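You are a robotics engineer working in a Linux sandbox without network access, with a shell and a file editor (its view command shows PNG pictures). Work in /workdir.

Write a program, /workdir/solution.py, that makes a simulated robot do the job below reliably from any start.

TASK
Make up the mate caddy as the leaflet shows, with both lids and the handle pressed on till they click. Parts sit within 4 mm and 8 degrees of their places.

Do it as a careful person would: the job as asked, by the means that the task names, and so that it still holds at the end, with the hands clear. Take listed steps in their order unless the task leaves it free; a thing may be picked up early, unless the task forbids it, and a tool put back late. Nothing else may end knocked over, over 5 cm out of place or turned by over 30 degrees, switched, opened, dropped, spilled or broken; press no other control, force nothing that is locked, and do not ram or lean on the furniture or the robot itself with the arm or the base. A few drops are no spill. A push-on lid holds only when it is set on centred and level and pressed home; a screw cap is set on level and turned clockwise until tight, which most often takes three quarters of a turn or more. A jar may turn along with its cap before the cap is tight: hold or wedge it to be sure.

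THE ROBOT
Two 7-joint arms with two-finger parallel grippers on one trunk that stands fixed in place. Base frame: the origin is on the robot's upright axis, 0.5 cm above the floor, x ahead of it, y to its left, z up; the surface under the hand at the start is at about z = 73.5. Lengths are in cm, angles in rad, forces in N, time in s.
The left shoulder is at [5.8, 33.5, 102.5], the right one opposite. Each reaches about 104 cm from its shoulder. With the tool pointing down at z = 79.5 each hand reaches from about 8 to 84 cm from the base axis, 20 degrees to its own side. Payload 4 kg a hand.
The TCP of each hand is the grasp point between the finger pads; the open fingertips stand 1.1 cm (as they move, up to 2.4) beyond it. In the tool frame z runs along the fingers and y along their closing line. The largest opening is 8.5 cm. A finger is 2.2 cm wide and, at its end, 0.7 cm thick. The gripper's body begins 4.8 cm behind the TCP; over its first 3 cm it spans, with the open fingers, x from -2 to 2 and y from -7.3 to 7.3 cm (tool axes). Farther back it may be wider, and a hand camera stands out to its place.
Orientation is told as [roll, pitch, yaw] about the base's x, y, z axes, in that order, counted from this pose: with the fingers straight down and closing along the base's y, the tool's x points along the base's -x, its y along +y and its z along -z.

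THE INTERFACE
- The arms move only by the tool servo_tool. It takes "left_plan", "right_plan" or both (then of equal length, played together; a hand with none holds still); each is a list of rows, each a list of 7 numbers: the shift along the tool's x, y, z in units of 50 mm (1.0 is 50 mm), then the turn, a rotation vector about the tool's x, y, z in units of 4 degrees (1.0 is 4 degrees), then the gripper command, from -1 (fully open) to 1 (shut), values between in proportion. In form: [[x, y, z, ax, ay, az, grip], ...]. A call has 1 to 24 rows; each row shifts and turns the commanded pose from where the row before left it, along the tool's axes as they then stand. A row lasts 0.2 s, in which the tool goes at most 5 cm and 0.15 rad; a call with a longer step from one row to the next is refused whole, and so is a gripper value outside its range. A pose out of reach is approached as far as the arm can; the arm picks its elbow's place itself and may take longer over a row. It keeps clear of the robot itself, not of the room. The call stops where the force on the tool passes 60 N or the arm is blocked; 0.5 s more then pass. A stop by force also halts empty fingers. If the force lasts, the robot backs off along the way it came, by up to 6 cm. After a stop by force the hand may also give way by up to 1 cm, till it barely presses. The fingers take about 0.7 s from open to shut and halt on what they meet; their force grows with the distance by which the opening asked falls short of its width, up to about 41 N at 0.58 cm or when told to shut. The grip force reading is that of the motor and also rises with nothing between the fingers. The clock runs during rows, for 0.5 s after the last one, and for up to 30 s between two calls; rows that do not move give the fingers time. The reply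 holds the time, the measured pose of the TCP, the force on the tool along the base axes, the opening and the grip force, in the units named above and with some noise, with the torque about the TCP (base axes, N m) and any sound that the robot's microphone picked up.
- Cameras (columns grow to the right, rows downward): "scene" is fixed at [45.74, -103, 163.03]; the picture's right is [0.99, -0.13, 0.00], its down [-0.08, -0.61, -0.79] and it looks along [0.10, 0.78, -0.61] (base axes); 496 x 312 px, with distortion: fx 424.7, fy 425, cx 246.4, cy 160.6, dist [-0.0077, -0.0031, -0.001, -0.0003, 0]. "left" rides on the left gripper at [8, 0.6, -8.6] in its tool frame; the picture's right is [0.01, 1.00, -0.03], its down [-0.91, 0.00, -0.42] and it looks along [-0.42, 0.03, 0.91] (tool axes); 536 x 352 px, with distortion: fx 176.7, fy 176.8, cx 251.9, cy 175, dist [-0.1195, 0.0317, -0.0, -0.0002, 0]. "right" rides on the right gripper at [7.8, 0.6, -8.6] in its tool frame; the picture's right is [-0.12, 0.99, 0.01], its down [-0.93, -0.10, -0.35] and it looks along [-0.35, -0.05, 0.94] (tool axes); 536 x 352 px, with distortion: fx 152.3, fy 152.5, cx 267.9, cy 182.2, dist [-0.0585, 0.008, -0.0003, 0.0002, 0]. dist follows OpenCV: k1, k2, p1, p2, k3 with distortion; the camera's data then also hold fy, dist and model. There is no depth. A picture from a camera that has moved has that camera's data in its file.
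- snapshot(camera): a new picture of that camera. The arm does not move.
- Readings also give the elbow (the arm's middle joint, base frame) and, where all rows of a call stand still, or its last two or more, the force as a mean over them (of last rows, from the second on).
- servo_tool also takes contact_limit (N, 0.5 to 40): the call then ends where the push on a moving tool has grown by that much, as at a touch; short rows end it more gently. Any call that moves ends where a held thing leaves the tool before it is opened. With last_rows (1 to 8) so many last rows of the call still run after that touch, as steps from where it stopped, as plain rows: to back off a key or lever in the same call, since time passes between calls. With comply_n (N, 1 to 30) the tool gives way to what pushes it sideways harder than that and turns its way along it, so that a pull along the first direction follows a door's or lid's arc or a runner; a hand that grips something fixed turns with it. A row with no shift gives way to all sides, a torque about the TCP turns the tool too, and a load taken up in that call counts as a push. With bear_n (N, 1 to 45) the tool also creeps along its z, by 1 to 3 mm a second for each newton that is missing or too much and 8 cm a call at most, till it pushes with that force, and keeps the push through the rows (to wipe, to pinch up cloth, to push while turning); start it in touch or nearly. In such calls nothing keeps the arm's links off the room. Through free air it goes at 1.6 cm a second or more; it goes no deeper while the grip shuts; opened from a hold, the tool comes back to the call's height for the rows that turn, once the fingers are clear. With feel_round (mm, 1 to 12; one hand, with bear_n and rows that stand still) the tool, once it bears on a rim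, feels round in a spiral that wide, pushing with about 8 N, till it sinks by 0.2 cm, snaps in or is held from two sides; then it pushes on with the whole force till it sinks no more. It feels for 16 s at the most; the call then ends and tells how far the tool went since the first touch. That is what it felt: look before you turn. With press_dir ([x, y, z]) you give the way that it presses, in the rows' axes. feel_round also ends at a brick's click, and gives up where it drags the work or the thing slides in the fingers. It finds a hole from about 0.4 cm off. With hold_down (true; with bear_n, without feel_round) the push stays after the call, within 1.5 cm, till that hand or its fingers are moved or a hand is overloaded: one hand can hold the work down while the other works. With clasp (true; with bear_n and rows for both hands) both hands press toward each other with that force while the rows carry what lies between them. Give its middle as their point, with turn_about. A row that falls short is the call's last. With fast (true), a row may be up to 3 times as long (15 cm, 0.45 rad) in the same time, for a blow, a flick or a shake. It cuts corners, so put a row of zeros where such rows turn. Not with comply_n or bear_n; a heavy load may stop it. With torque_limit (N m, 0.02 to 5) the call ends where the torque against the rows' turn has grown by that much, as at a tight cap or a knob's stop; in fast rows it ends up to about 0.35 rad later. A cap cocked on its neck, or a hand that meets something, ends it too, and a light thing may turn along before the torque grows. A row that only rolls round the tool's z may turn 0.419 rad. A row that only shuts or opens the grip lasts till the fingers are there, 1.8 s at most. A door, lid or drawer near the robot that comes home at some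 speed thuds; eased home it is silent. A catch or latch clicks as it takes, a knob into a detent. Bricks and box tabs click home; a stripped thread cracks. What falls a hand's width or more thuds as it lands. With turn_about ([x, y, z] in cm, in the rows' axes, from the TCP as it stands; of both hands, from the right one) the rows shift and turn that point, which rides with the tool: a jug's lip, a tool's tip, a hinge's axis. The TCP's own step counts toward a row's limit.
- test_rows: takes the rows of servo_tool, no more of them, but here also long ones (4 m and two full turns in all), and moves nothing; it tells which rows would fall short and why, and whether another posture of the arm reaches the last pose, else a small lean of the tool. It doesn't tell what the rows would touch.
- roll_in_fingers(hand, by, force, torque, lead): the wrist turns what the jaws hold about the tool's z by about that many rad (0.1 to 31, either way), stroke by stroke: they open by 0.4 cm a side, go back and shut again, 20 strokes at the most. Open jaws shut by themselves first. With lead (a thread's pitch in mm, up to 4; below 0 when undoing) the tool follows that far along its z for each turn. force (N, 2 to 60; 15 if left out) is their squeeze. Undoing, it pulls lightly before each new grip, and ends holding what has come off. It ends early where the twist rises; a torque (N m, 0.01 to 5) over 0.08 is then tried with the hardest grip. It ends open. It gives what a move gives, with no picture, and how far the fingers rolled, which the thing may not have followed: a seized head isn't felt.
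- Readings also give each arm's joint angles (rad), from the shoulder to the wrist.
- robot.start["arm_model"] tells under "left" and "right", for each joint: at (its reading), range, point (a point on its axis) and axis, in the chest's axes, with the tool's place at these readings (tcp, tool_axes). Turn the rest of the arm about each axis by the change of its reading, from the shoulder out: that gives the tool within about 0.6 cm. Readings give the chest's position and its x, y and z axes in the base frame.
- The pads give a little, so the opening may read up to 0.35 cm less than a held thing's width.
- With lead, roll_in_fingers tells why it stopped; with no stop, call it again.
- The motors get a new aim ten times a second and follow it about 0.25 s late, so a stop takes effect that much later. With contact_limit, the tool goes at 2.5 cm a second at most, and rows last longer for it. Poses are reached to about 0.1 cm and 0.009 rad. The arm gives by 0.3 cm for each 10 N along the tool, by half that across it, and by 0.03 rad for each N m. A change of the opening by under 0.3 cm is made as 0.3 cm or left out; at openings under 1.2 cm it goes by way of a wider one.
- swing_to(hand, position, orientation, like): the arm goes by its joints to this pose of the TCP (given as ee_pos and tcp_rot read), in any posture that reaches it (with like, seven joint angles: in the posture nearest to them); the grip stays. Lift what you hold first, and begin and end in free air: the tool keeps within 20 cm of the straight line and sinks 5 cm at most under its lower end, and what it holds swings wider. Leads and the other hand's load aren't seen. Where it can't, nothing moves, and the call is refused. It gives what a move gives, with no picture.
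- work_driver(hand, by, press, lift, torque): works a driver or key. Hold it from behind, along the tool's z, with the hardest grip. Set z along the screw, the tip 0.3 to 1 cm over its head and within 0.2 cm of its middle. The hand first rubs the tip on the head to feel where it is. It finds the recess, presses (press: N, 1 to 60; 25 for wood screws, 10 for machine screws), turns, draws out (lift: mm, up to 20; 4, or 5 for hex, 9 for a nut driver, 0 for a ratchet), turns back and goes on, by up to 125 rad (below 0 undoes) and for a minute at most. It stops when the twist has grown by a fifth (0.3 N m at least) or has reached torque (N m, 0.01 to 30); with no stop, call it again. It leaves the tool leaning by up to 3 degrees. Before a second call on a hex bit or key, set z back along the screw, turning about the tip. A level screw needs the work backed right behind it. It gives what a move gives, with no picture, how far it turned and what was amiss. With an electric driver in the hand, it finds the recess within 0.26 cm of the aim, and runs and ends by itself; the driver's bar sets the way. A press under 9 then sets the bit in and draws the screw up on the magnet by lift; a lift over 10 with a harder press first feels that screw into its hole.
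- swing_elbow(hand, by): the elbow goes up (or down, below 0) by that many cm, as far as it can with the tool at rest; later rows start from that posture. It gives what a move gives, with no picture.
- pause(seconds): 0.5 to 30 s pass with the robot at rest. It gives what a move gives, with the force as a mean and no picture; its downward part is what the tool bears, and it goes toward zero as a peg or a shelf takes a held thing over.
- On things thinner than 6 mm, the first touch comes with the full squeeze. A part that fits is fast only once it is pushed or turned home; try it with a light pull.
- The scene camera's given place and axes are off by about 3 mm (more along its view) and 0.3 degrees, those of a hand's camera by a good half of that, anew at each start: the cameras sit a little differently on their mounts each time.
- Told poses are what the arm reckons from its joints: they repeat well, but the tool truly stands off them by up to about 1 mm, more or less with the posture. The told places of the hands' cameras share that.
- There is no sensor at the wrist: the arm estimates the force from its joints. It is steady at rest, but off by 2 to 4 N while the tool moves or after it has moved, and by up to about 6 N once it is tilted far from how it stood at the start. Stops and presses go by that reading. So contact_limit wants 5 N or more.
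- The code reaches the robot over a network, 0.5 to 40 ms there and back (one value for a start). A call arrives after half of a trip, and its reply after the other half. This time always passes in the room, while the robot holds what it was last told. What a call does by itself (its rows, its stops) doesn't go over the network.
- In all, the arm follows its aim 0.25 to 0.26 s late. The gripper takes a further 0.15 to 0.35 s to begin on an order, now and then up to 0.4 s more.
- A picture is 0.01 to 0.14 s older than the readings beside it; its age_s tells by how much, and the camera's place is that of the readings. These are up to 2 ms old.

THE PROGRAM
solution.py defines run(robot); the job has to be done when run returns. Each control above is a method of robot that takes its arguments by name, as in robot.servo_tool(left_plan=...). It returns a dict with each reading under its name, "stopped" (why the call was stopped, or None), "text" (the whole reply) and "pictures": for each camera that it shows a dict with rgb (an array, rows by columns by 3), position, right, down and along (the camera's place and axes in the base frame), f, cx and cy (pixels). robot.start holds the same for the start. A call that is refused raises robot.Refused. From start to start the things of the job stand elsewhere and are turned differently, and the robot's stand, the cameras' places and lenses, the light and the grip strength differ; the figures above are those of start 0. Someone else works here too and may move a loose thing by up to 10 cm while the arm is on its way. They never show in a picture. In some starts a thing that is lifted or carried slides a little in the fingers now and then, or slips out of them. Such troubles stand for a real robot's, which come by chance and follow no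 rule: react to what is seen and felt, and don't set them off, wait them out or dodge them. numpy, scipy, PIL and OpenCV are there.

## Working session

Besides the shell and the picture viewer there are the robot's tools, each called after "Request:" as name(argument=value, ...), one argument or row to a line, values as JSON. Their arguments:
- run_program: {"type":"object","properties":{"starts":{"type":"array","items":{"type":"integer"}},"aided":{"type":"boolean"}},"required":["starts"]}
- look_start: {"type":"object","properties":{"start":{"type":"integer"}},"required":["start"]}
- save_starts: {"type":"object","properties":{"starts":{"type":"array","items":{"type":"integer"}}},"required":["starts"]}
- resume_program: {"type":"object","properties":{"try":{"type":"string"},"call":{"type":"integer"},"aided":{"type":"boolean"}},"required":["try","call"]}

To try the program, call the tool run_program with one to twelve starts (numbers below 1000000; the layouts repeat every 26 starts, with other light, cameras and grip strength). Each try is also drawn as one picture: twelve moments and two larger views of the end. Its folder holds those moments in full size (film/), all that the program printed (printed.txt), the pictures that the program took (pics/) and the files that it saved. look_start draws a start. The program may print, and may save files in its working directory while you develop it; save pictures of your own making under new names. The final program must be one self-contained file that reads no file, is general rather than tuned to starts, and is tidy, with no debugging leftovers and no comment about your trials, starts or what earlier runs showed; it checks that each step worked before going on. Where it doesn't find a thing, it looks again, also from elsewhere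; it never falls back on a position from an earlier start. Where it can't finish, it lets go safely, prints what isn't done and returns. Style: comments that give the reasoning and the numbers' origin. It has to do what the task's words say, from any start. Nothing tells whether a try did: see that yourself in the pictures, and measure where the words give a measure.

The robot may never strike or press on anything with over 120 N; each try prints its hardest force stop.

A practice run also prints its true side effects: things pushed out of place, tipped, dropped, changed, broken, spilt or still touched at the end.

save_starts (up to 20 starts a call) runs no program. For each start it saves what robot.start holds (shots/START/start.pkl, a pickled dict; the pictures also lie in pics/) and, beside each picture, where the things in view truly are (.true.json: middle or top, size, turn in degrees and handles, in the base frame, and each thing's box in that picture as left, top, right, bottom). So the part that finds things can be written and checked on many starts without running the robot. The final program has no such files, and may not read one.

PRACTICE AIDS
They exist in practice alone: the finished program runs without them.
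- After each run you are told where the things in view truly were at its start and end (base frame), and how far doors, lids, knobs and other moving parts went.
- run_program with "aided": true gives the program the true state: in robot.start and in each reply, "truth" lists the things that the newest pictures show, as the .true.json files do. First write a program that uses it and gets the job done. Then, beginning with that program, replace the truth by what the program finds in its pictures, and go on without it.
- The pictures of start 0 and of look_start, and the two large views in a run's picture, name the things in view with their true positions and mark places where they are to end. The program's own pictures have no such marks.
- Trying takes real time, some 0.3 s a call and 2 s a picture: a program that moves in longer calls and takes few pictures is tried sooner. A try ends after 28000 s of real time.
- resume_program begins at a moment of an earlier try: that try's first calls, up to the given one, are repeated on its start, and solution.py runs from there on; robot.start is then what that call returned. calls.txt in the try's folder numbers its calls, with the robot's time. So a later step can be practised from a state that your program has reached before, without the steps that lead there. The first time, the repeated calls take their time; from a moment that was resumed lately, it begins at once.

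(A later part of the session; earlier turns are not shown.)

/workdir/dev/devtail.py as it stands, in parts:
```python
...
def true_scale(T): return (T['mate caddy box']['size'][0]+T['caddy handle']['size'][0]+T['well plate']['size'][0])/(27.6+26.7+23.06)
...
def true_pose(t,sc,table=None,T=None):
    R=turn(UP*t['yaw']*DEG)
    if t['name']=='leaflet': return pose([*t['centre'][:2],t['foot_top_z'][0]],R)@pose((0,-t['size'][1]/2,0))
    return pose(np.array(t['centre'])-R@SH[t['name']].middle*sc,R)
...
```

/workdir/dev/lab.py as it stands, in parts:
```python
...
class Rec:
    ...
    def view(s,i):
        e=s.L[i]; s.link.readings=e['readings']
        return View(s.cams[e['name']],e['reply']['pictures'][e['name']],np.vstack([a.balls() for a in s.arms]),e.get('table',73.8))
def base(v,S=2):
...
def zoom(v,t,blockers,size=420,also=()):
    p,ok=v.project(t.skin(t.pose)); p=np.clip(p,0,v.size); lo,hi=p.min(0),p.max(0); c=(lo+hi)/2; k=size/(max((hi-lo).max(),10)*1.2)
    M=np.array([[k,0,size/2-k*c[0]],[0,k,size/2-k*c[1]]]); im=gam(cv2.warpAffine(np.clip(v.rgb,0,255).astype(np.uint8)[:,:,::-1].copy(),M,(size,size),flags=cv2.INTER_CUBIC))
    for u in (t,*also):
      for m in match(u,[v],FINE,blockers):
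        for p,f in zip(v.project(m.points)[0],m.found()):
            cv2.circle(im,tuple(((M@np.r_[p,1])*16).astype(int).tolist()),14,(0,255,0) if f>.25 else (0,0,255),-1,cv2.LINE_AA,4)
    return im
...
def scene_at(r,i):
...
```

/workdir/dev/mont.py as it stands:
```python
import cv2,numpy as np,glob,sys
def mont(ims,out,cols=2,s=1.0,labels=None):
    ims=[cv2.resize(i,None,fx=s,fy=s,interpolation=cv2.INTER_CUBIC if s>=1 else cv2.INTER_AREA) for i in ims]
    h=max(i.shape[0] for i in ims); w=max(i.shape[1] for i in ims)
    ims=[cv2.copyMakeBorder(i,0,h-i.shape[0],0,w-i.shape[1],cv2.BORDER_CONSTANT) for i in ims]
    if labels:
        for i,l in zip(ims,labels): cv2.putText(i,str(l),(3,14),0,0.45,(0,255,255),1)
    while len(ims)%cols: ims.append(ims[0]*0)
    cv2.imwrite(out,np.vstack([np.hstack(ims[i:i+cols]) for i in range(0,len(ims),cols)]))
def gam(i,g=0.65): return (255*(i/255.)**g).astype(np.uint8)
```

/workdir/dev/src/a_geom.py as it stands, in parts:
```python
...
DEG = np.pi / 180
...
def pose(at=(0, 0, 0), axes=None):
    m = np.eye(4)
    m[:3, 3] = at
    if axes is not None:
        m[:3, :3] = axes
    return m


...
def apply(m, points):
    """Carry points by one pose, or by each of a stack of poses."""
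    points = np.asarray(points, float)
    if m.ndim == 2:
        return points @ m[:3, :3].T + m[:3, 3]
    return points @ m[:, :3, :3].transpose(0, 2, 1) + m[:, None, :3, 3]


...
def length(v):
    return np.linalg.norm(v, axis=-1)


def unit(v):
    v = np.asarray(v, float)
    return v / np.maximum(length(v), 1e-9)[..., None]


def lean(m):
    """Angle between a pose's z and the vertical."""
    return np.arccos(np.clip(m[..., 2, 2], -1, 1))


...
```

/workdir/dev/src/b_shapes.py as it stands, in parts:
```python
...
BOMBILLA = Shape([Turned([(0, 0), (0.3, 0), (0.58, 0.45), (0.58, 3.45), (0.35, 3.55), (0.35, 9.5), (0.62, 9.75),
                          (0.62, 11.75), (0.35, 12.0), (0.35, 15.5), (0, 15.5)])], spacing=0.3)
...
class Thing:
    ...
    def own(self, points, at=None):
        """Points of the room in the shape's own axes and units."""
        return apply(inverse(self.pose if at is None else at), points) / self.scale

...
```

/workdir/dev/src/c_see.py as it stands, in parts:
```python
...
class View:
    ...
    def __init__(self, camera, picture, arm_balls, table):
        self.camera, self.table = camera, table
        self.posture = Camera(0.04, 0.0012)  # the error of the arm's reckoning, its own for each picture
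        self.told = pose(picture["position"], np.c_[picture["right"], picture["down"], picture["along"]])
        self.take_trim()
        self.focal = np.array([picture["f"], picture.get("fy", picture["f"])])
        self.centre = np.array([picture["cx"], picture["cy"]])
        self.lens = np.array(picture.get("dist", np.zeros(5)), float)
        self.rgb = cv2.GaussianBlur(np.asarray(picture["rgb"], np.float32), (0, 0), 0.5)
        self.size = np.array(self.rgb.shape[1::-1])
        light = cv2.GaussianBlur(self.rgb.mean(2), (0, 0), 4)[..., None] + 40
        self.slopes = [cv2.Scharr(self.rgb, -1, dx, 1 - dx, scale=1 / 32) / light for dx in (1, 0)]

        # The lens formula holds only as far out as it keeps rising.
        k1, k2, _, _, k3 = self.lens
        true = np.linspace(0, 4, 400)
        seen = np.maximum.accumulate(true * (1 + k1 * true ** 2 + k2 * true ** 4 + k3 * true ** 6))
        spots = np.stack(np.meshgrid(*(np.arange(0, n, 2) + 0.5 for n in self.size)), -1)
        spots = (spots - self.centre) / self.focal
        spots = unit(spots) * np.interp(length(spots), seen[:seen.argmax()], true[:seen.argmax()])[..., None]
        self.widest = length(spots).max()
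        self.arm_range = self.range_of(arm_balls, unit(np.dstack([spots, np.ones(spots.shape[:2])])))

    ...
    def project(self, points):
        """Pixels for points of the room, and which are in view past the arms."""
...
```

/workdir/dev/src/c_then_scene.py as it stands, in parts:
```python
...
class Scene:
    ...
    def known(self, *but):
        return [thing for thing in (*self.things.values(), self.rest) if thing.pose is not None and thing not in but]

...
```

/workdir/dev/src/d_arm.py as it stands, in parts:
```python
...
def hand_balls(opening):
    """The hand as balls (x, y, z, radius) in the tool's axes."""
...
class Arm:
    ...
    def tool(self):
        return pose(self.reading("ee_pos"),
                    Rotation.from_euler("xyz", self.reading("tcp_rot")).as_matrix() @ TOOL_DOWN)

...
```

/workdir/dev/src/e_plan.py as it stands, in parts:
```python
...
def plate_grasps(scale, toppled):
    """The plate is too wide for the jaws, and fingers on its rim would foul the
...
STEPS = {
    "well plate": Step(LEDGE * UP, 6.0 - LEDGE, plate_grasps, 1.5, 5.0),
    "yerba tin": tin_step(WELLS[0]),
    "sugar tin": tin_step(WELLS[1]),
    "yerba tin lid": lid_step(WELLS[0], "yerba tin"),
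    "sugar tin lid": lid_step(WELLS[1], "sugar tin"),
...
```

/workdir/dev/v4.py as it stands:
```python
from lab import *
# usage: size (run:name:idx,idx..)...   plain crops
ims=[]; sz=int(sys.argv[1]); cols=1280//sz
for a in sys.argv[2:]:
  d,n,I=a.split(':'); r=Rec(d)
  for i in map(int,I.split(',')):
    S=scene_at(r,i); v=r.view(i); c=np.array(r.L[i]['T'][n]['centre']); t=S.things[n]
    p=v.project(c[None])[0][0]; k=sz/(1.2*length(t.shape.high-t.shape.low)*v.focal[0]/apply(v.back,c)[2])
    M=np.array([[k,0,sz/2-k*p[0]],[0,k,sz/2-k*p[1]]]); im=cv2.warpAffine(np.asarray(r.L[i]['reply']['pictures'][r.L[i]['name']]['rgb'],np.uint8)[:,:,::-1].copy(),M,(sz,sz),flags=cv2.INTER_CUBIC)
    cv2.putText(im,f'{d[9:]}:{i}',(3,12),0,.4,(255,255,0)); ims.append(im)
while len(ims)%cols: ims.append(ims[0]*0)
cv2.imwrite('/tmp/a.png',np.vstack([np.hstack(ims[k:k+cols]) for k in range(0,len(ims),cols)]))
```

```bash
cd /workdir/dev; export OMP_NUM_THREADS=1 OPENBLAS_NUM_THREADS=1; python v4.py 426 "021_start13:well plate:21,23,35,36,37" "021_start25:ribbed rest:33"; python - <<'E'
from lab import *
r=Rec('021_start13'); S=scene_at(r,23); p=S.plate
print(p.pose, S.table)
a=r.arms[1]; print(a.tool)
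b=hand_balls(a.opening); pts=apply(a.tool,b[:,:3]); q=p.own(pts)*p.scale
for k in (0,6,12,len(b)//2-8+0): print(q[k],pts[k,2]-S.table)
g=plate_grasps(p.scale,False)[58]; print(p.pose@g.tool)
E
```

```text
[[-0.3   0.95 -0.03 84.97]
 [-0.95 -0.3  -0.1   5.27]
 [-0.1  -0.    0.99 75.72]
 [ 0.    0.    0.    1.  ]] 74.42414079850664
[[ 0.81 -0.3   0.51 83.24]
 [-0.31 -0.95 -0.06  2.47]
 [ 0.5  -0.11 -0.86 78.36]
 [ 0.    0.    0.    1.  ]]
[ 4.9  -0.43  0.95] 1.7304535015231295
[4.9  0.17 1.31] 2.08251335580745
[4.9  0.78 1.66] 2.43457321009177
[ 0.9  -0.75  1.48] 2.6726683806590614
[[ 0.81 -0.3   0.5  83.19]
 [-0.31 -0.95 -0.06  2.38]
 [ 0.5  -0.1  -0.86 77.3 ]
 [ 0.    0.    0.    1.  ]]Traceback (most recent call last):
  File "/workdir/dev/v4.py", line 7, in <module>
    S=scene_at(r,i); v=r.view(i); c=np.array(r.L[i]['T'][n]['centre']); t=S.things[n]
                                                                          ~~~~~~~~^^^
KeyError: 'ribbed rest'
```

View /tmp/a.png

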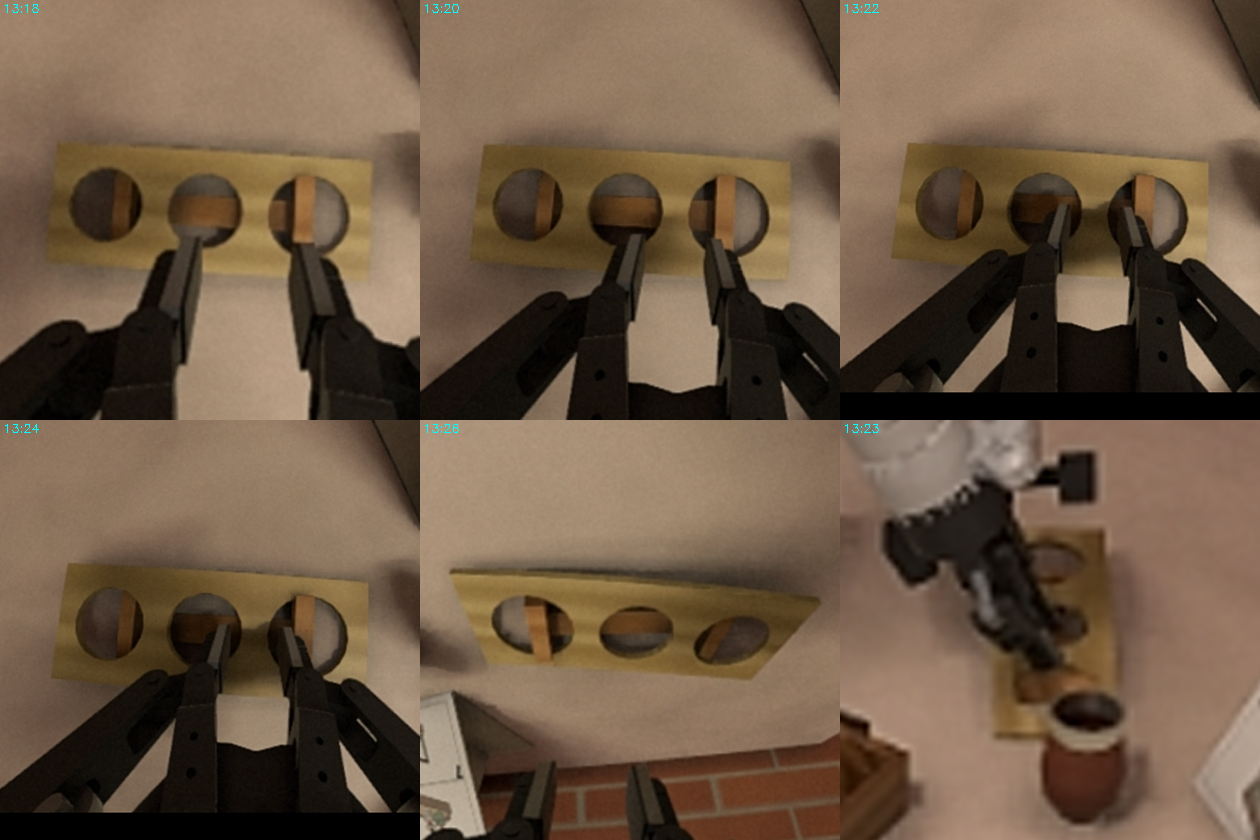

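```bash
cd /workdir/dev; export OMP_NUM_THREADS=1 OPENBLAS_NUM_THREADS=1; python - <<'E'
from lab import *
ims=[]
for d in ('021_start18','021_start25','021_start23','021_start14'):
    r=Rec(d); best=[]
    for i in range(1,len(r.L)):
        e=r.L[i]
        if e['name']=='scene' or 'ribbed rest' not in e['fresh']: continue
        t=e['T']['ribbed rest']; p=e['T']['well plate']
        if length(np.subtract(t['centre'],p['centre']))<12: continue
        pic=e['reply']['pictures'][e['name']]; w=np.array(t['centre'])-pic['position']
        if unit(w)@pic['along']>.7: best.append((length(w),i))
    for dist,i in sorted(best)[:3]:
        S=scene_at(r,i); v=r.view(i); c=np.array(r.L[i]['T']['ribbed rest']['centre']); sz=420
        p=v.project(c[None])[0][0]; k=sz/(20*v.focal[0]/apply(v.back,c)[2])
        M=np.array([[k,0,sz/2-k*p[0]],[0,k,sz/2-k*p[1]]]); im=cv2.warpAffine(np.asarray(r.L[i]['reply']['pictures'][r.L[i]['name']]['rgb'],np.uint8)[:,:,::-1].copy(),M,(sz,sz),flags=cv2.INTER_CUBIC)
        cv2.putText(im,f'{d[9:]}:{i} {dist:.0f}',(3,12),0,.4,(255,255,0)); ims.append(im)
while len(ims)%3: ims.append(ims[0]*0)
ims=ims[:6]
cv2.imwrite('/tmp/a.png',np.vstack([np.hstack(ims[k:k+3]) for k in range(0,len(ims),3)]))
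E
```

```text
(no output)
```

View /tmp/a.png

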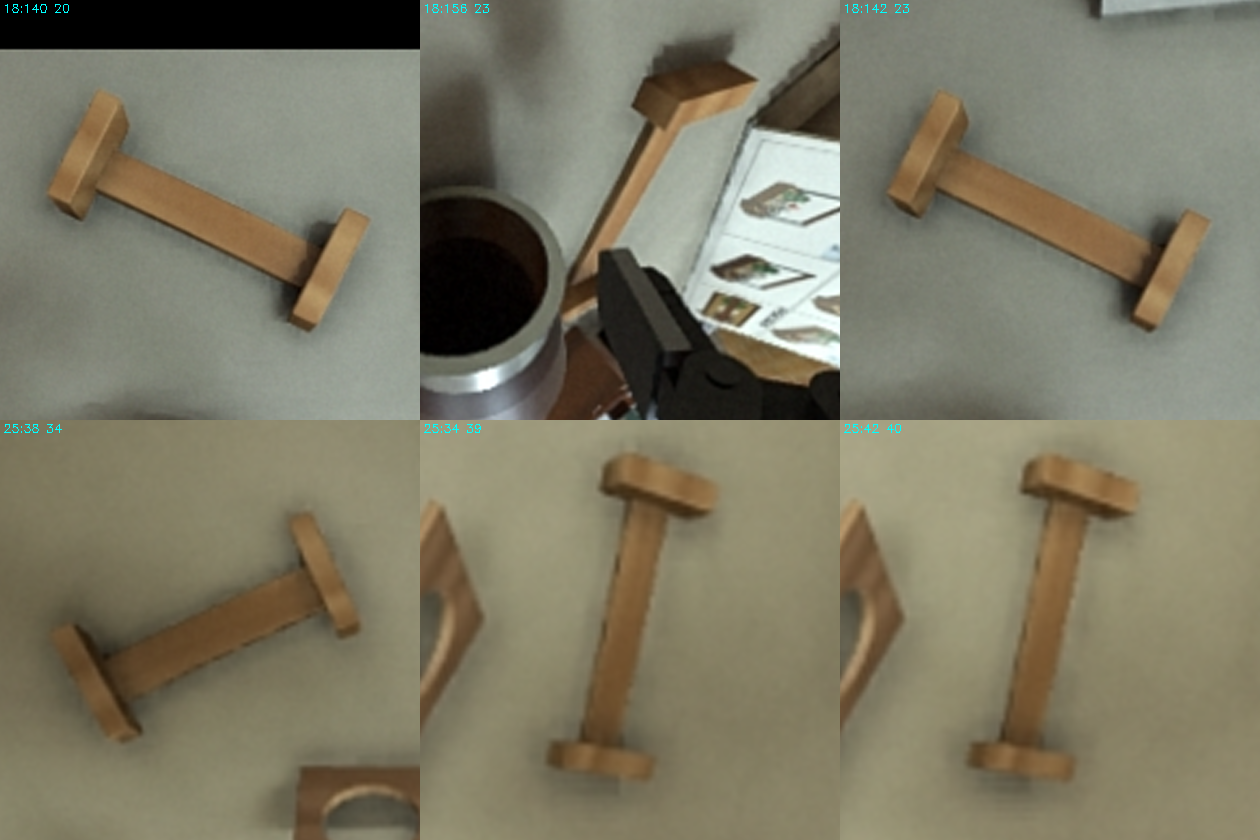

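```bash
cd /workdir/dev; export OMP_NUM_THREADS=1 OPENBLAS_NUM_THREADS=1; python - <<'E'
from lab import *
import re
for d in sorted(glob.glob('/workdir/runs/019_*')+glob.glob('/workdir/runs/020_*')+glob.glob('/workdir/runs/021_*'),key=lambda d:int(d.split('start')[1])):
    L=pickle.load(open(d+'/log.pkl','rb')); T=L[17]['T']; tb=T['mate caddy box']['foot_top_z'][0]; b=T['bombilla']; sc=true_scale(T); B=T['parts board']
    P=open(d+'/printed.txt').read()
    print(d[14:],round(sc,3),[round(x-tb,1) for x in b['foot_top_z']],b['tilt'],b['size'],'board',B['size'],'handle',round(T['caddy handle']['foot_top_z'][0]-tb,1),re.search(r'stock bombilla err (\[.*?\])',P).group(1),re.findall(r'track \[\d+\] bombilla: (\S+(?: [\d.]+\(\d+\))?).*?err (\[.*?\])',P)[:3])
E
```

```text
020_start0 0.953 [1.1, 15.9] 0 [1.2, 1.2, 14.8] board [27.6, 12.4, 5.0] handle 1.1 [ 0.06 -0.01  0.08] [('0.22(137)/0.32', '[ -3.22 -11.35  -1.13]'), ('0.23(92)/0.19', '[ -3.48 -11.7   -1.17]'), ('-0.06(115)/0.24', '[ 0.7   1.17 -1.16]')]
020_start1 1.044 [1.2, 17.4] 0 [1.4, 1.4, 16.2] board [30.3, 13.6, 5.4] handle 1.2 [-0.03 -0.04  0.08] [('0.17(270)/0.14', '[-0.08 -0.08  0.06]'), ('0.19(299)/0.18', '[-0.02 -0.02  0.06]'), ('0.20(277)/0.23', '[ 0.05 -0.05  0.06]')]
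020_start2 1.028 [1.3, 17.2] 0 [1.3, 1.3, 15.9] board [29.8, 13.4, 5.3] handle 1.3 [-0.01  0.03 -0.02] [('0.26(203)/0.27', '[-0.08 -0.02 -0.01]'), ('0.29(231)/0.28', '[-0.06 -0.03 -0.02]'), ('0.40(251)/0.40', '[-0.04 -0.05 -0.01]')]
020_start3 0.949 [1.1, 15.8] 0 [1.2, 1.2, 14.7] board [27.5, 12.3, 4.9] handle 1.1 [-0.03  0.1  -0.01] [('0.30(241)/0.30', '[-0.05  0.15  0.03]'), ('0.33(261)/0.34', '[-0.11  0.11  0.05]'), ('0.22(106)/0.15', '[-0.09  0.12  0.05]')]
020_start4 0.967 [1.2, 16.2] 0 [1.3, 1.3, 15.0] board [28.1, 12.6, 5.0] handle 1.2 [ 0.02 -0.04 -0.06] [('UNSEEN 0.11(43)', '[ 0.02 -0.04 -0.06]'), ('0.17(192)/0.19', '[ 0.08  0.03 -0.03]'), ('0.23(173)/0.21', '[ 0.06  0.03 -0.03]')]
020_start5 0.928 [1.1, 15.5] 0 [1.2, 1.2, 14.4] board [26.9, 12.1, 4.8] handle 1.1 [ 0.01  0.02 -0.12] [('0.17(288)/0.34', '[ 0.21  0.46 -0.13]'), ('0.17(286)/0.19', '[ 0.37  0.71 -0.15]'), ('0.17(292)/0.26', '[ 0.28  0.52 -0.17]')]
020_start6 0.94 [1.1, 15.7] 0 [1.2, 1.2, 14.6] board [27.2, 12.2, 4.9] handle 1.1 [0.06 0.24 0.15] [('0.14(151)/0.22', '[0.14 0.27 0.18]'), ('UNSEEN 0.12(158)', '[0.14 0.27 0.18]'), ('0.17(242)/0.10', '[ 0.08 -0.03  0.15]')]
020_start7 1.068 [1.3, 17.8] 0 [1.4, 1.4, 16.6] board [31.0, 13.9, 5.6] handle 1.3 [ 0.01 -0.11  0.17] [('0.18(220)/0.18', '[-0.05 -0.1   0.18]'), ('0.21(233)/0.22', '[-0.12 -0.05  0.2 ]'), ('0.27(172)/0.27', '[-0.09 -0.    0.21]')]
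019_start8 0.946 [1.1, 15.8] 0 [1.2, 1.2, 14.7] board [27.5, 12.3, 4.9] handle 1.1 [-0.05 -0.03  0.01] [('0.27(227)/0.19', '[-0.06  0.01  0.  ]'), ('0.33(248)/0.22', '[-0.04  0.04 -0.  ]'), ('0.35(197)/0.35', '[-0.05  0.05 -0.05]')]
020_start9 1.024 [1.2, 17.1] 0 [1.3, 1.3, 15.9] board [29.7, 13.3, 5.3] handle 1.2 [ 0.06 -0.05 -0.03] [('0.14(218)/0.21', '[-3.88 -6.17 -1.18]'), ('0.10(204)/0.31', '[-0.26  0.48 -1.  ]'), ('0.28(115)/0.37', '[-0.22  0.38 -0.74]')]
020_start10 0.997 [1.2, 16.6] 0 [1.3, 1.3, 15.4] board [28.9, 12.9, 5.2] handle 1.2 [ 0.02 -0.07 -0.14] [('0.19(241)/0.18', '[ 0.   -0.09 -0.09]'), ('0.16(265)/0.19', '[-0.12 -0.06 -0.04]'), ('0.21(186)/0.22', '[-0.1  -0.01 -0.02]')]
020_start11 1.003 [1.2, 16.7] 0 [1.3, 1.3, 15.5] board [29.1, 13.0, 5.2] handle 1.2 [0.11 0.04 0.05] [('0.29(247)/0.30', '[0.   0.1  0.07]'), ('0.34(230)/0.34', '[0.01 0.03 0.07]'), ('0.38(100)/0.40', '[-0.02  0.03  0.06]')]
020_start12 0.989 [1.2, 16.5] 0 [1.3, 1.3, 15.3] board [28.6, 12.8, 5.1] handle 1.2 [ 0.3  -0.19  0.07] []
021_start13 0.985 [1.2, 16.5] 0 [1.3, 1.3, 15.3] board [28.6, 12.8, 5.1] handle 1.2 [-0.01 -0.02  0.05] []
021_start14 0.924 [1.1, 15.5] 0 [1.2, 1.2, 14.3] board [26.8, 12.0, 4.8] handle 1.1 [-0.04 -0.07  0.08] [('0.18(258)', '[-0.    0.08  0.09]'), ('0.21(294)', '[0.09 0.19 0.1 ]'), ('0.27(250)', '[-0.    0.07  0.1 ]')]
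021_start15 1.061 [1.2, 17.7] 0 [1.4, 1.4, 16.4] board [30.8, 13.8, 5.5] handle 1.2 [-0.09 -0.01 -0.11] [('0.11(206)', '[-0.08  0.03 -0.09]'), ('UNSEEN 0.08(204)', '[-0.08  0.03 -0.09]'), ('0.18(230)', '[-0.06 -0.01 -0.1 ]')]
019_start16 0.924 [1.1, 15.5] 0 [1.2, 1.2, 14.3] board [26.8, 12.0, 4.8] handle 1.1 [-0.04  0.06 -0.04] [('0.25(239)/0.26', '[-0.11 -0.06  0.06]'), ('0.31(217)/0.31', '[-0.09 -0.09  0.11]'), ('0.33(124)/0.11', '[-0.01 -0.07  0.08]')]
019_start17 0.977 [1.2, 16.3] 0 [1.3, 1.3, 15.1] board [28.3, 12.7, 5.1] handle 1.2 [ 0.01 -0.04 -0.12] [('0.17(246)/0.22', '[-0.32  0.25 -0.26]'), ('0.17(226)/0.23', '[-0.33  0.35 -0.15]'), ('0.22(238)/0.19', '[-0.29  0.26 -0.19]')]
021_start18 1.064 [1.3, 17.8] 0 [1.4, 1.4, 16.5] board [30.9, 13.8, 5.5] handle 1.3 [ 0.05  0.04 -0.03] [('0.23(203)', '[ 0.02  0.04 -0.03]'), ('0.26(241)', '[ 0.    0.03 -0.02]'), ('0.34(272)', '[0.03 0.03 0.01]')]
021_start19 0.977 [1.1, 16.3] 0 [1.3, 1.3, 15.1] board [28.3, 12.7, 5.1] handle 1.1 [-0.07  0.07  0.03] []
021_start20 0.949 [1.1, 15.8] 0 [1.2, 1.2, 14.7] board [27.5, 12.3, 4.9] handle 1.1 [-0.04 -0.06  0.04] []
021_start21 1.03 [1.2, 17.2] 0 [1.3, 1.3, 16.0] board [29.9, 13.4, 5.4] handle 1.2 [-0.13  0.02  0.04] [('0.25(237)', '[-0.01  0.03  0.04]'), ('0.23(247)', '[-0.    0.04  0.05]'), ('0.25(208)', '[-0.05  0.02  0.08]')]
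021_start22 0.946 [1.2, 15.8] 0 [1.2, 1.2, 14.7] board [27.4, 12.3, 4.9] handle 1.2 [-0.14  0.05  0.44] [('0.20(196)', '[-0.21  0.6   0.39]'), ('0.21(197)', '[-0.23  0.66  0.36]'), ('0.19(184)', '[-0.24  0.65  0.35]')]
021_start23 1.001 [1.2, 16.7] 0 [1.3, 1.3, 15.5] board [29.0, 13.0, 5.2] handle 1.2 [-0.03 -0.06 -0.12] []
021_start24 0.924 [1.1, 15.4] 0 [1.2, 1.2, 14.3] board [26.8, 12.0, 4.8] handle 1.1 [-0.07 -0.1  -0.07] [('0.14(249)', '[-0.08 -0.01 -0.07]'), ('0.15(292)', '[-0.11 -0.09 -0.05]'), ('0.21(249)', '[-0.04  0.04 -0.01]')]
021_start25 0.963 [1.2, 16.1] 0 [1.3, 1.3, 14.9] board [28.0, 12.5, 5.0] handle 1.2 [ 0.09  0.01 -0.17] []
021_start26 0.953 [1.1, 15.9] 0 [1.2, 1.2, 14.8] board [27.6, 12.4, 5.0] handle 1.1 [-0.03  0.08  0.13] []
019_start28 1.028 [1.3, 17.2] 0 [1.3, 1.3, 15.9] board [29.8, 13.4, 5.3] handle 1.3 [ 0.04 -0.1  -0.  ] [('0.23(298)/0.25', '[-0.14  0.04  0.01]'), ('0.23(300)/0.24', '[-0.15  0.   -0.04]'), ('0.25(228)/0.25', '[-0.16 -0.06 -0.01]')]
```

```bash
cd /workdir/dev; export OMP_NUM_THREADS=1 OPENBLAS_NUM_THREADS=1; grep -h 'track .* bombilla' ../runs/021_start22/printed.txt | head -4; grep -h 'track .* bombilla' ../runs/021_start15/printed.txt | head -4;  grep -h 'track .* bombilla' ../runs/019_start17/printed.txt | head -3; grep -h 'track .* bombilla' ../runs/020_start5/printed.txt | head -3
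cat > v5.py <<'E'
from lab import *
# usage: size name (run:idx,..)...  overlay at the true pose beside plain crop
ims=[]; sz=int(sys.argv[1]); n=sys.argv[2]; cols=1280//sz
for a in sys.argv[3:]:
  d,I=a.split(':'); r=Rec(d)
  for i in map(int,I.split(',')):
    S=scene_at(r,i); v=r.view(i); t=S.things[n]; t.pose=true_pose(r.L[i]['T'][n],r.sc)
    ims.append(zoom(v,t,S.known(S.rest),sz)); m=match; 
    globals()['match']=lambda *a:[]
    import lab; lab.match=lambda *a:[]; ims.append(zoom(v,t,[],sz)); lab.match=m; globals()['match']=m
while len(ims)%cols: ims.append(ims[0]*0)
cv2.imwrite('/tmp/a.png',np.vstack([np.hstack(ims[k:k+cols]) for k in range(0,len(ims),cols)]))
E
```

```text
      track [149] bombilla: 0.20(196) d 0.56 err [-0.21  0.6   0.39] lean 0.0/0 BIGERR cpu 0.0
      track [151] bombilla: 0.21(197) d 0.07 err [-0.23  0.66  0.36] lean 0.0/0 BIGERR cpu 0.0
      track [153] bombilla: 0.19(184) d 0.02 err [-0.24  0.65  0.35] lean 0.0/0 BIGERR cpu 0.0
      track [155] bombilla: 0.23(156) d 0.68 err [-0.16 -0.02  0.3 ] lean 0.0/0 cpu 0.0
      track [127] bombilla: 0.11(206) d 0.04 err [-0.08  0.03 -0.09] lean 0.0/0 cpu 0.0
      track [129] bombilla: UNSEEN 0.08(204)/0.09 d 0.00 err [-0.08  0.03 -0.09] lean 0.0/0 cpu 0.2
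      track [135] bombilla: 0.18(230) d 0.03 err [-0.06 -0.01 -0.1 ] lean 0.0/0 cpu 0.0
      track [137] bombilla: 0.27(190) d 0.05 err [-0.07  0.04 -0.08] lean 0.0/0 cpu 0.0
      track [103] bombilla: 0.17(246)/0.22 d 0.96 err [-0.32  0.25 -0.26] lean 3.6/0 BIGERR cpu 0.2
      track [105] bombilla: 0.17(226)/0.23 d 0.24 err [-0.33  0.35 -0.15] lean 3.6/0 BIGERR cpu 0.2
      track [107] bombilla: 0.22(238)/0.19 d 0.20 err [-0.29  0.26 -0.19] lean 4.3/0 BIGERR cpu 0.2
      track [109] bombilla: 0.17(288)/0.34 d 0.51 err [ 0.21  0.46 -0.13] lean 1.4/0 BIGERR cpu 0.3
      track [111] bombilla: 0.17(286)/0.19 d 0.32 err [ 0.37  0.71 -0.15] lean 1.7/0 BIGERR cpu 0.2
      track [113] bombilla: 0.17(292)/0.26 d 0.26 err [ 0.28  0.52 -0.17] lean 2.0/0 BIGERR cpu 0.2
```

```bash
cd /workdir/dev; export OMP_NUM_THREADS=1 OPENBLAS_NUM_THREADS=1; python v5.py 320 bombilla 021_start22:148,149,150 021_start15:126,128,129 019_start17:104 020_start5:110
```

```text
(no output)
```

View /tmp/a.png

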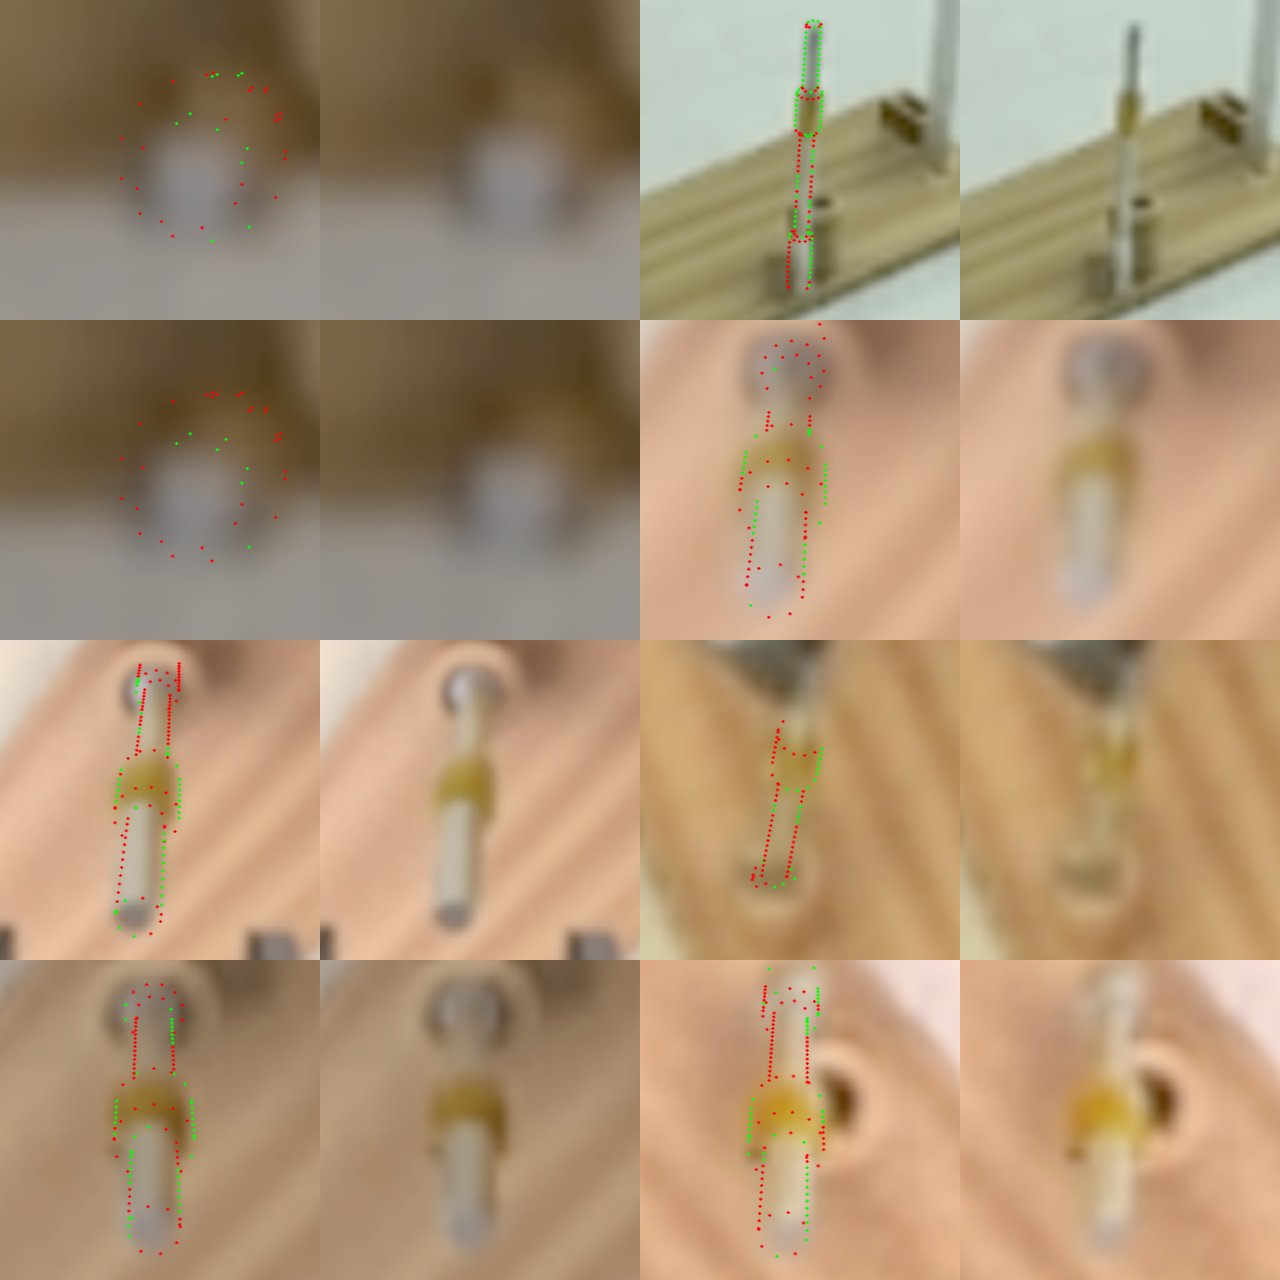

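```bash
cd /workdir; for d in runs/019_* runs/020_* runs/021_*; do echo $d | cut -c6- | tr '\n' ' '; grep -h 'RESULT bombilla' $d/printed.txt | sed 's/RESULT bombilla//; s/  */ /g' | tr '\n' '|'; echo; done; grep -B12 -A6 'MOVED bombilla' runs/021_start18/printed.txt | tail -32 | cut -c1-200
```

```text
019_start16  True seen [-0.27 -0.07 0.14] 2.5 true [-0.37 -0.06 -0.03] 3| True seen [-0.28 -0.11 0.14] 3.6 true [-0.3 0.01 -0.03] 3|
019_start17  True seen [0.06 0.07 0.01] 0.8 true [-0.09 0.04 -0.02] 0| True seen [ 0.02 -0.02 0.04] 0.4 true [-0.1 -0.06 -0.02] 0|
019_start28  True seen [-0.05 0. -0.05] 1.5 true [ 0.06 0.19 -0. ] 0| True seen [-0. 0.02 -0.02] 0.7 true [ 0.06 0.19 -0. ] 0|
019_start8  True seen [-0.08 0.3 -0.03] 1.7 true [-0.08 0.19 0.05] 2| True seen [ 0.01 0. -0.03] 0.3 true [-0.14 -0.08 0.05] 0|
020_start0  True seen [ 0.14 -0.04 0.06] 0.3 true [0.02 0.07 0.01] 0| True seen [0.19 0.04 0.08] 0.7 true [ 0.05 -0.02 0.01] 0|
020_start1  True seen [ 0.01 -0.07 0.13] 0.5 true [0. 0.02 0. ] 0| True seen [0.05 0.13 0.12] 1.5 true [-0.08 -0.04 0. ] 0|
020_start10  True seen [0. 0.03 0.01] 0.4 true [ 0.01 0.12 -0.03] 0| True seen [ 0.06 -0.03 0.01] 0.5 true [ 0.01 0.02 -0.03] 0|
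020_start11  True seen [ 0.29 -0.11 0.09] 2.4 true [ 0.34 -0.06 -0.07] 3| False seen [ 0.44 -0.12 0.08] 1.5 true [ 0.25 -0.03 -0.07] 3|
020_start12 
020_start2  True seen [-0.05 -0.09 -0.01] 0.8 true [-0.08 -0.06 -0. ] 0| True seen [-0.05 -0.11 -0.01] 0.2 true [-0.11 0.03 -0. ] 0|
020_start3  True seen [-0.08 -0.11 0.12] 1.0 true [0.02 0.1 0.03] 0| True seen [-0. 0.03 0.12] 0.4 true [-0.04 0.03 0.03] 0|
020_start4  True seen [ 0.05 -0.03 0.1 ] 0.5 true [ 0.13 -0.03 0.03] 0| True seen [ 0.17 -0.07 0.1 ] 0.4 true [ 0.13 -0.03 0.03] 0|
020_start5  False seen [-0.07 -0.03 0.02] 0.2 true [-0.09 -0.04 0.05] 0| True seen [-0.04 -0.08 0.03] 1.2 true [-0.09 -0.04 0.05] 0| True seen [-0.1 0.05 0.04] 0.3 true [-0.11 0.07 0.05] 0|
020_start6  True seen [-0.1 0.03 0.16] 1.4 true [-0.3 0.14 -0.02] 3| True seen [-0.08 0.15 0.04] 4.3 true [-0.2 0.13 -0.02] 3|
020_start7  True seen [0.05 0.08 0.18] 0.6 true [-0.02 -0.05 -0.03] 0| True seen [0.05 0.04 0.16] 0.2 true [ 0.04 0.09 -0.03] 0|
020_start9  False seen [-0.31 -0.35 -0.43] 1.3 true [-0.29 -0.19 -0.08] 4| False seen [-0.28 -0.38 0.11] 3.2 true [-0.29 -0.19 -0.08] 4| True seen [ 0.01 -0.04 0.22] 0.9 true [-0.05 -0.04 -0.08] 0| True seen [-0. 0.04 0.18] 0.6 true [-0.07 0.06 -0.08] 0|
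021_start13 
021_start14  True seen [-0.05 0.05 0.07] 0.5 true [-0. 0.02 -0.03] 0| True seen [0. 0.04 0.06] 1.2 true [-0. 0.02 -0.03] 0|
021_start15  True seen [0.05 0.08 0. ] 0.4 true [-0.02 0.03 -0.09] 0|
021_start18  True seen [ 0.34 -0.06 -0.02] 2.5 true [ 0.36 -0.03 -0. ] 3| False seen [ 0.4 -0.04 0.01] 1.8 true [ 0.26 -0.03 -0. ] 3|
021_start19 
021_start20 
021_start21  True seen [-0.23 -0.27 0.05] 2.2 true [-0.25 -0.25 -0.02] 3| False seen [-0.22 -0.34 0.03] 2.5 true [-0.25 -0.25 -0.02] 3|
021_start22 
021_start23 
021_start24  True seen [-0.02 -0.31 0.1 ] 2.8 true [-0.01 -0. 0.07] 0| True seen [ 0.02 -0.2 0.09] 1.4 true [-0.01 -0. 0.07] 0|
021_start25 
021_start26 
      load [187] bombilla: 0.35(218)/0.35 d 0.03 err [-0.01  0.05  0.  ] lean 0.1/0 cpu 0.2
      track [187] mate caddy box: 0.31(887)/0.31 d 0.08 err [ 0.09  0.04 -0.01] lean 0.0/0 dyaw -0.4 cpu 1.3
   #561 785.5 servo_t r n=3 [73.28, -13.42, 94.36] F [-1.7, 0.3, 0.3] w 1.32 q [0.1, 1.0, -0.3, 0.7, 0.2, 1.4, 0.5] 
   #562 786.2 servo_t r n=1 [73.29, -13.38, 94.39] F [-1.8, 0.5, 0.3] w 1.32 q [0.1, 1.0, -0.3, 0.7, 0.2, 1.4, 0.5] 
      load [189] bombilla: 0.32(210)/0.32 d 0.06 err [-0.    0.08 -0.03] lean 0.2/0 cpu 0.2
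      track [189] mate caddy box: 0.33(885)/0.33 d 0.03 err [0.08 0.02 0.01] lean 0.0/0 dyaw -0.4 cpu 1.4
   #565 788.8 servo_t r n=1 [73.33, -13.37, 93.9] F [-2.0, 0.2, 0.3] w 1.32 q [0.1, 1.0, -0.3, 0.7, 0.2, 1.3, 0.5] 
   #566 792.7 servo_t r n=17 cont=8 [73.21, -13.32, 87.82] F [-1.6, 0.8, 5.6] w 1.32 q [0.1, 1.0, -0.3, 0.8, 0.2, 1.2, 0.5] 
   #567 794.3 servo_t r n=1 [73.2, -13.32, 87.82] F [-1.3, 0.6, 1.7] w 1.32 q [0.1, 1.0, -0.3, 0.8, 0.2, 1.2, 0.5] 
   #568 795.7 servo_t r n=1 [73.2, -13.32, 87.82] F [-1.2, 0.7, 1.7] w 1.36 q [0.1, 1.0, -0.3, 0.8, 0.2, 1.2, 0.5] 
   #569 797.0 servo_t r n=1 [73.2, -13.32, 87.82] F [-1.3, 0.7, 1.6] w 1.64 q [0.1, 1.0, -0.3, 0.8, 0.2, 1.2, 0.5] 
   #570 798.1 servo_t r n=1 [73.2, -13.32, 87.82] F [-1.4, 0.7, 1.5] w 2.36 q [0.1, 1.0, -0.3, 0.8, 0.2, 1.2, 0.5] 
      MOVED bombilla [73.3, -13.2, 83.4] -119.0 0 -> [73.7, -13.2, 83.4] -119.0 3
   #571 800.2 servo_t r n=8 [72.27, -14.37, 95.41] F [-1.2, 0.4, -0.3] w 2.36 q [0.1, 0.9, -0.3, 0.7, 0.2, 1.3, 0.5] 
   #572 800.9 servo_t r n=1 [72.27, -14.39, 95.37] F [-1.1, 0.5, -0.1] w 2.36 q [0.1, 0.9, -0.3, 0.7, 0.2, 1.3, 0.5] 
      free 0.32/0.09
      track [191] mate caddy box: 0.32(918)/0.32 d 0.02 err [0.06 0.02 0.01] lean 0.0/0 dyaw -0.4 cpu 1.4
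      insp [191] bombilla: 0.33(179)/0.34 d 0.72 err [ 0.   -0.06 -0.01] lean 2.5/3 cpu 0.1
RESULT bombilla True seen [ 0.34 -0.06 -0.02] 2.5 true [ 0.36 -0.03 -0.  ] 3
```

```bash
cd /workdir/dev; export OMP_NUM_THREADS=1 OPENBLAS_NUM_THREADS=1; python - <<'E'
from lab import *
import re
for d in sorted(glob.glob('/workdir/runs/019_*')+glob.glob('/workdir/runs/020_*')+glob.glob('/workdir/runs/021_*')):
    P=open(d+'/printed.txt').read().split('\n')
    ks=[k for k,l in enumerate(P) if l.startswith('RESULT bombilla')]
    if not ks: continue
    k=ks[0]; i=int(re.search(r'\[(\d+)\]',P[k-1]).group(1)); r=Rec(d); S=scene_at(r,i)
    j=max(j for j in range(k) if 'cont=8' in P[j]); side=P[j].split()[3]
    a=r.arms[side=='r']; T=r.L[i]['T']; b=true_pose(T['mate caddy box'],r.sc)
    off=np.array(T['bombilla']['centre'])-apply(b,(BOMBILLA.middle+STEPS['bombilla'].seat)*r.sc)
    F=[np.array(eval(re.search(r'F (\[.*?\])',l).group(1))) for l in P[j-1:k] if l.startswith('   #')]
    w=[re.search(r' w (\S+)',l).group(1) if l.startswith('   #') else 'M' for l in P[j:k] if l.startswith('   #') or 'MOVED bomb' in l]
    lo=[l for l in P[:j] if 'load [' in l][-1]
    print(d[14:],'tilt',T['bombilla']['tilt'],'off tool',(off@a.tool[:3,:3])[:2],'lean',round(180-lean(a.tool)/DEG),'dF',F[1]-F[4],w[:6],lo[lo.index('err'):lo.index('cpu')],'TOUCH' in P[j])
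E
```

```text
019_start16 tilt 3 off tool [0.38 0.04] lean 1 dF [-0.7  0.1  1. ] ['1.19', '1.19', '1.19', '1.6', 'M', '2.21'] err [0.09 0.1  0.14] lean 0.3/1  True
019_start17 tilt 0 off tool [0.04 0.09] lean 4 dF [0.9 1.6 2.2] ['1.23', '1.23', '1.23', '1.56', '2.24', '2.24'] err [ 0.02 -0.1  -0.05] lean 0.2/0  True
019_start28 tilt 0 off tool [-0.19 -0.05] lean 9 dF [-0.6 -0.1  4.2] ['1.29', '1.29', '1.33', '1.63', '2.33', '2.33'] err [-0.03  0.17 -0.08] lean 0.6/2  False
019_start8 tilt 2 off tool [-0.16  0.13] lean 0 dF [0.  0.  0.3] ['1.21', '1.21', '1.21', '1.6', 'M', '2.19'] err [-0.07  0.    0.03] lean 0.2/0  True
020_start0 tilt 0 off tool [0.07 0.02] lean 11 dF [-1.1 -0.5  4. ] ['1.21', '1.21', '1.21', '1.61', '2.2', '2.2'] err [-0.06 -0.02  0.04] lean 0.1/1  False
020_start1 tilt 0 off tool [-0.02 -0.  ] lean 0 dF [ 0.1  0.1 -0.1] ['1.33', '1.33', '1.33', '1.73', '2.3', '2.3'] err [ 0.02 -0.01  0.1 ] lean 0.3/1  True
020_start10 tilt 0 off tool [0.1  0.06] lean 1 dF [-0.2 -0.3  6.1] ['1.29', '1.29', '1.29', '1.67', '2.28', '2.28'] err [-0.02  0.03 -0.03] lean 0.3/0  False
020_start11 tilt 3 off tool [-0.34  0.03] lean 1 dF [-1.1 -0.5  6.3] ['1.27', '1.27', '1.27', '1.6', 'M', '2.27'] err [ 0.12 -0.04  0.1 ] lean 0.1/0  False
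020_start2 tilt 0 off tool [-0.06 -0.08] lean 10 dF [-1.1 -0.1  4.1] ['1.32', '1.32', '1.32', '1.64', '2.32', '2.32'] err [ 0.02  0.02 -0.03] lean 0.0/0  False
020_start3 tilt 0 off tool [-0.03 -0.1 ] lean 1 dF [-0.9  0.3  1.2] ['1.23', '1.23', '1.23', '1.61', 'M', '2.2'] err [-0.12  0.04  0.07] lean 0.5/0  True
020_start4 tilt 0 off tool [-0.01  0.13] lean 19 dF [-0.3 -0.8  6. ] ['1.25', '1.25', '1.25', '1.64', '2.24', '2.24'] err [0.07 0.01 0.11] lean 1.0/1  False
020_start5 tilt 0 off tool [-0.09  0.05] lean 2 dF [-2.  -0.7  7.4] ['1.2', '1.2', '1.24', '1.52', '2.24', '2.24'] err [-0.07  0.19 -0.05] lean 0.2/0  False
020_start6 tilt 3 off tool [ 0.32 -0.03] lean 20 dF [-1.8  0.   5.8] ['1.2', '1.2', '1.2', 'M', '1.48', '2.21'] err [0.04 0.16 0.13] lean 0.3/1  False
020_start7 tilt 0 off tool [-0.03 -0.04] lean 1 dF [ 0.  -0.2  0.3] ['1.37', '1.41', '1.41', '1.67', '2.36', '2.36'] err [ 0.03 -0.08  0.2 ] lean 0.2/0  True
020_start9 tilt 4 off tool [0.34 0.07] lean 2 dF [ 0.   0.  -0.4] ['1.32', '1.32', '1.32', '1.68', '2.29', '2.29'] err [-0.23 -0.06 -0.52] lean 0.5/2 BIGERR  False
021_start14 tilt 0 off tool [-0.01  0.01] lean 1 dF [-1.1 -0.7  6.5] ['1.15', '1.15', '1.15', '1.47', '2.16', '2.16'] err [-0.01 -0.03  0.1 ] lean 0.2/0  False
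021_start15 tilt 0 off tool [ 0.04 -0.03] lean 10 dF [-0.3  0.   0.4] ['1.36', '1.36', '1.36', '1.77', '2.36', '2.36'] err [-0.14  0.02 -0.12] lean 0.4/1  True
021_start18 tilt 3 off tool [0.23 0.28] lean 10 dF [-0.3  0.1  4. ] ['1.32', '1.32', '1.36', '1.64', '2.36', 'M'] err [-0.    0.08 -0.03] lean 0.2/0  False
021_start21 tilt 3 off tool [-0.25 -0.09] lean 42 dF [ 0.1 -0.1  0.3] ['1.31', '1.31', '1.31', 'M', '1.63', '2.32'] err [-0.02  0.02  0.03] lean 0.4/1  True
021_start24 tilt 0 off tool [-0.    0.01] lean 1 dF [-0.2 -0.1  0.4] ['1.21', '1.21', '1.21', '1.61', '2.2', '2.2'] err [-0.01 -0.06 -0.03] lean 0.6/0  True
```

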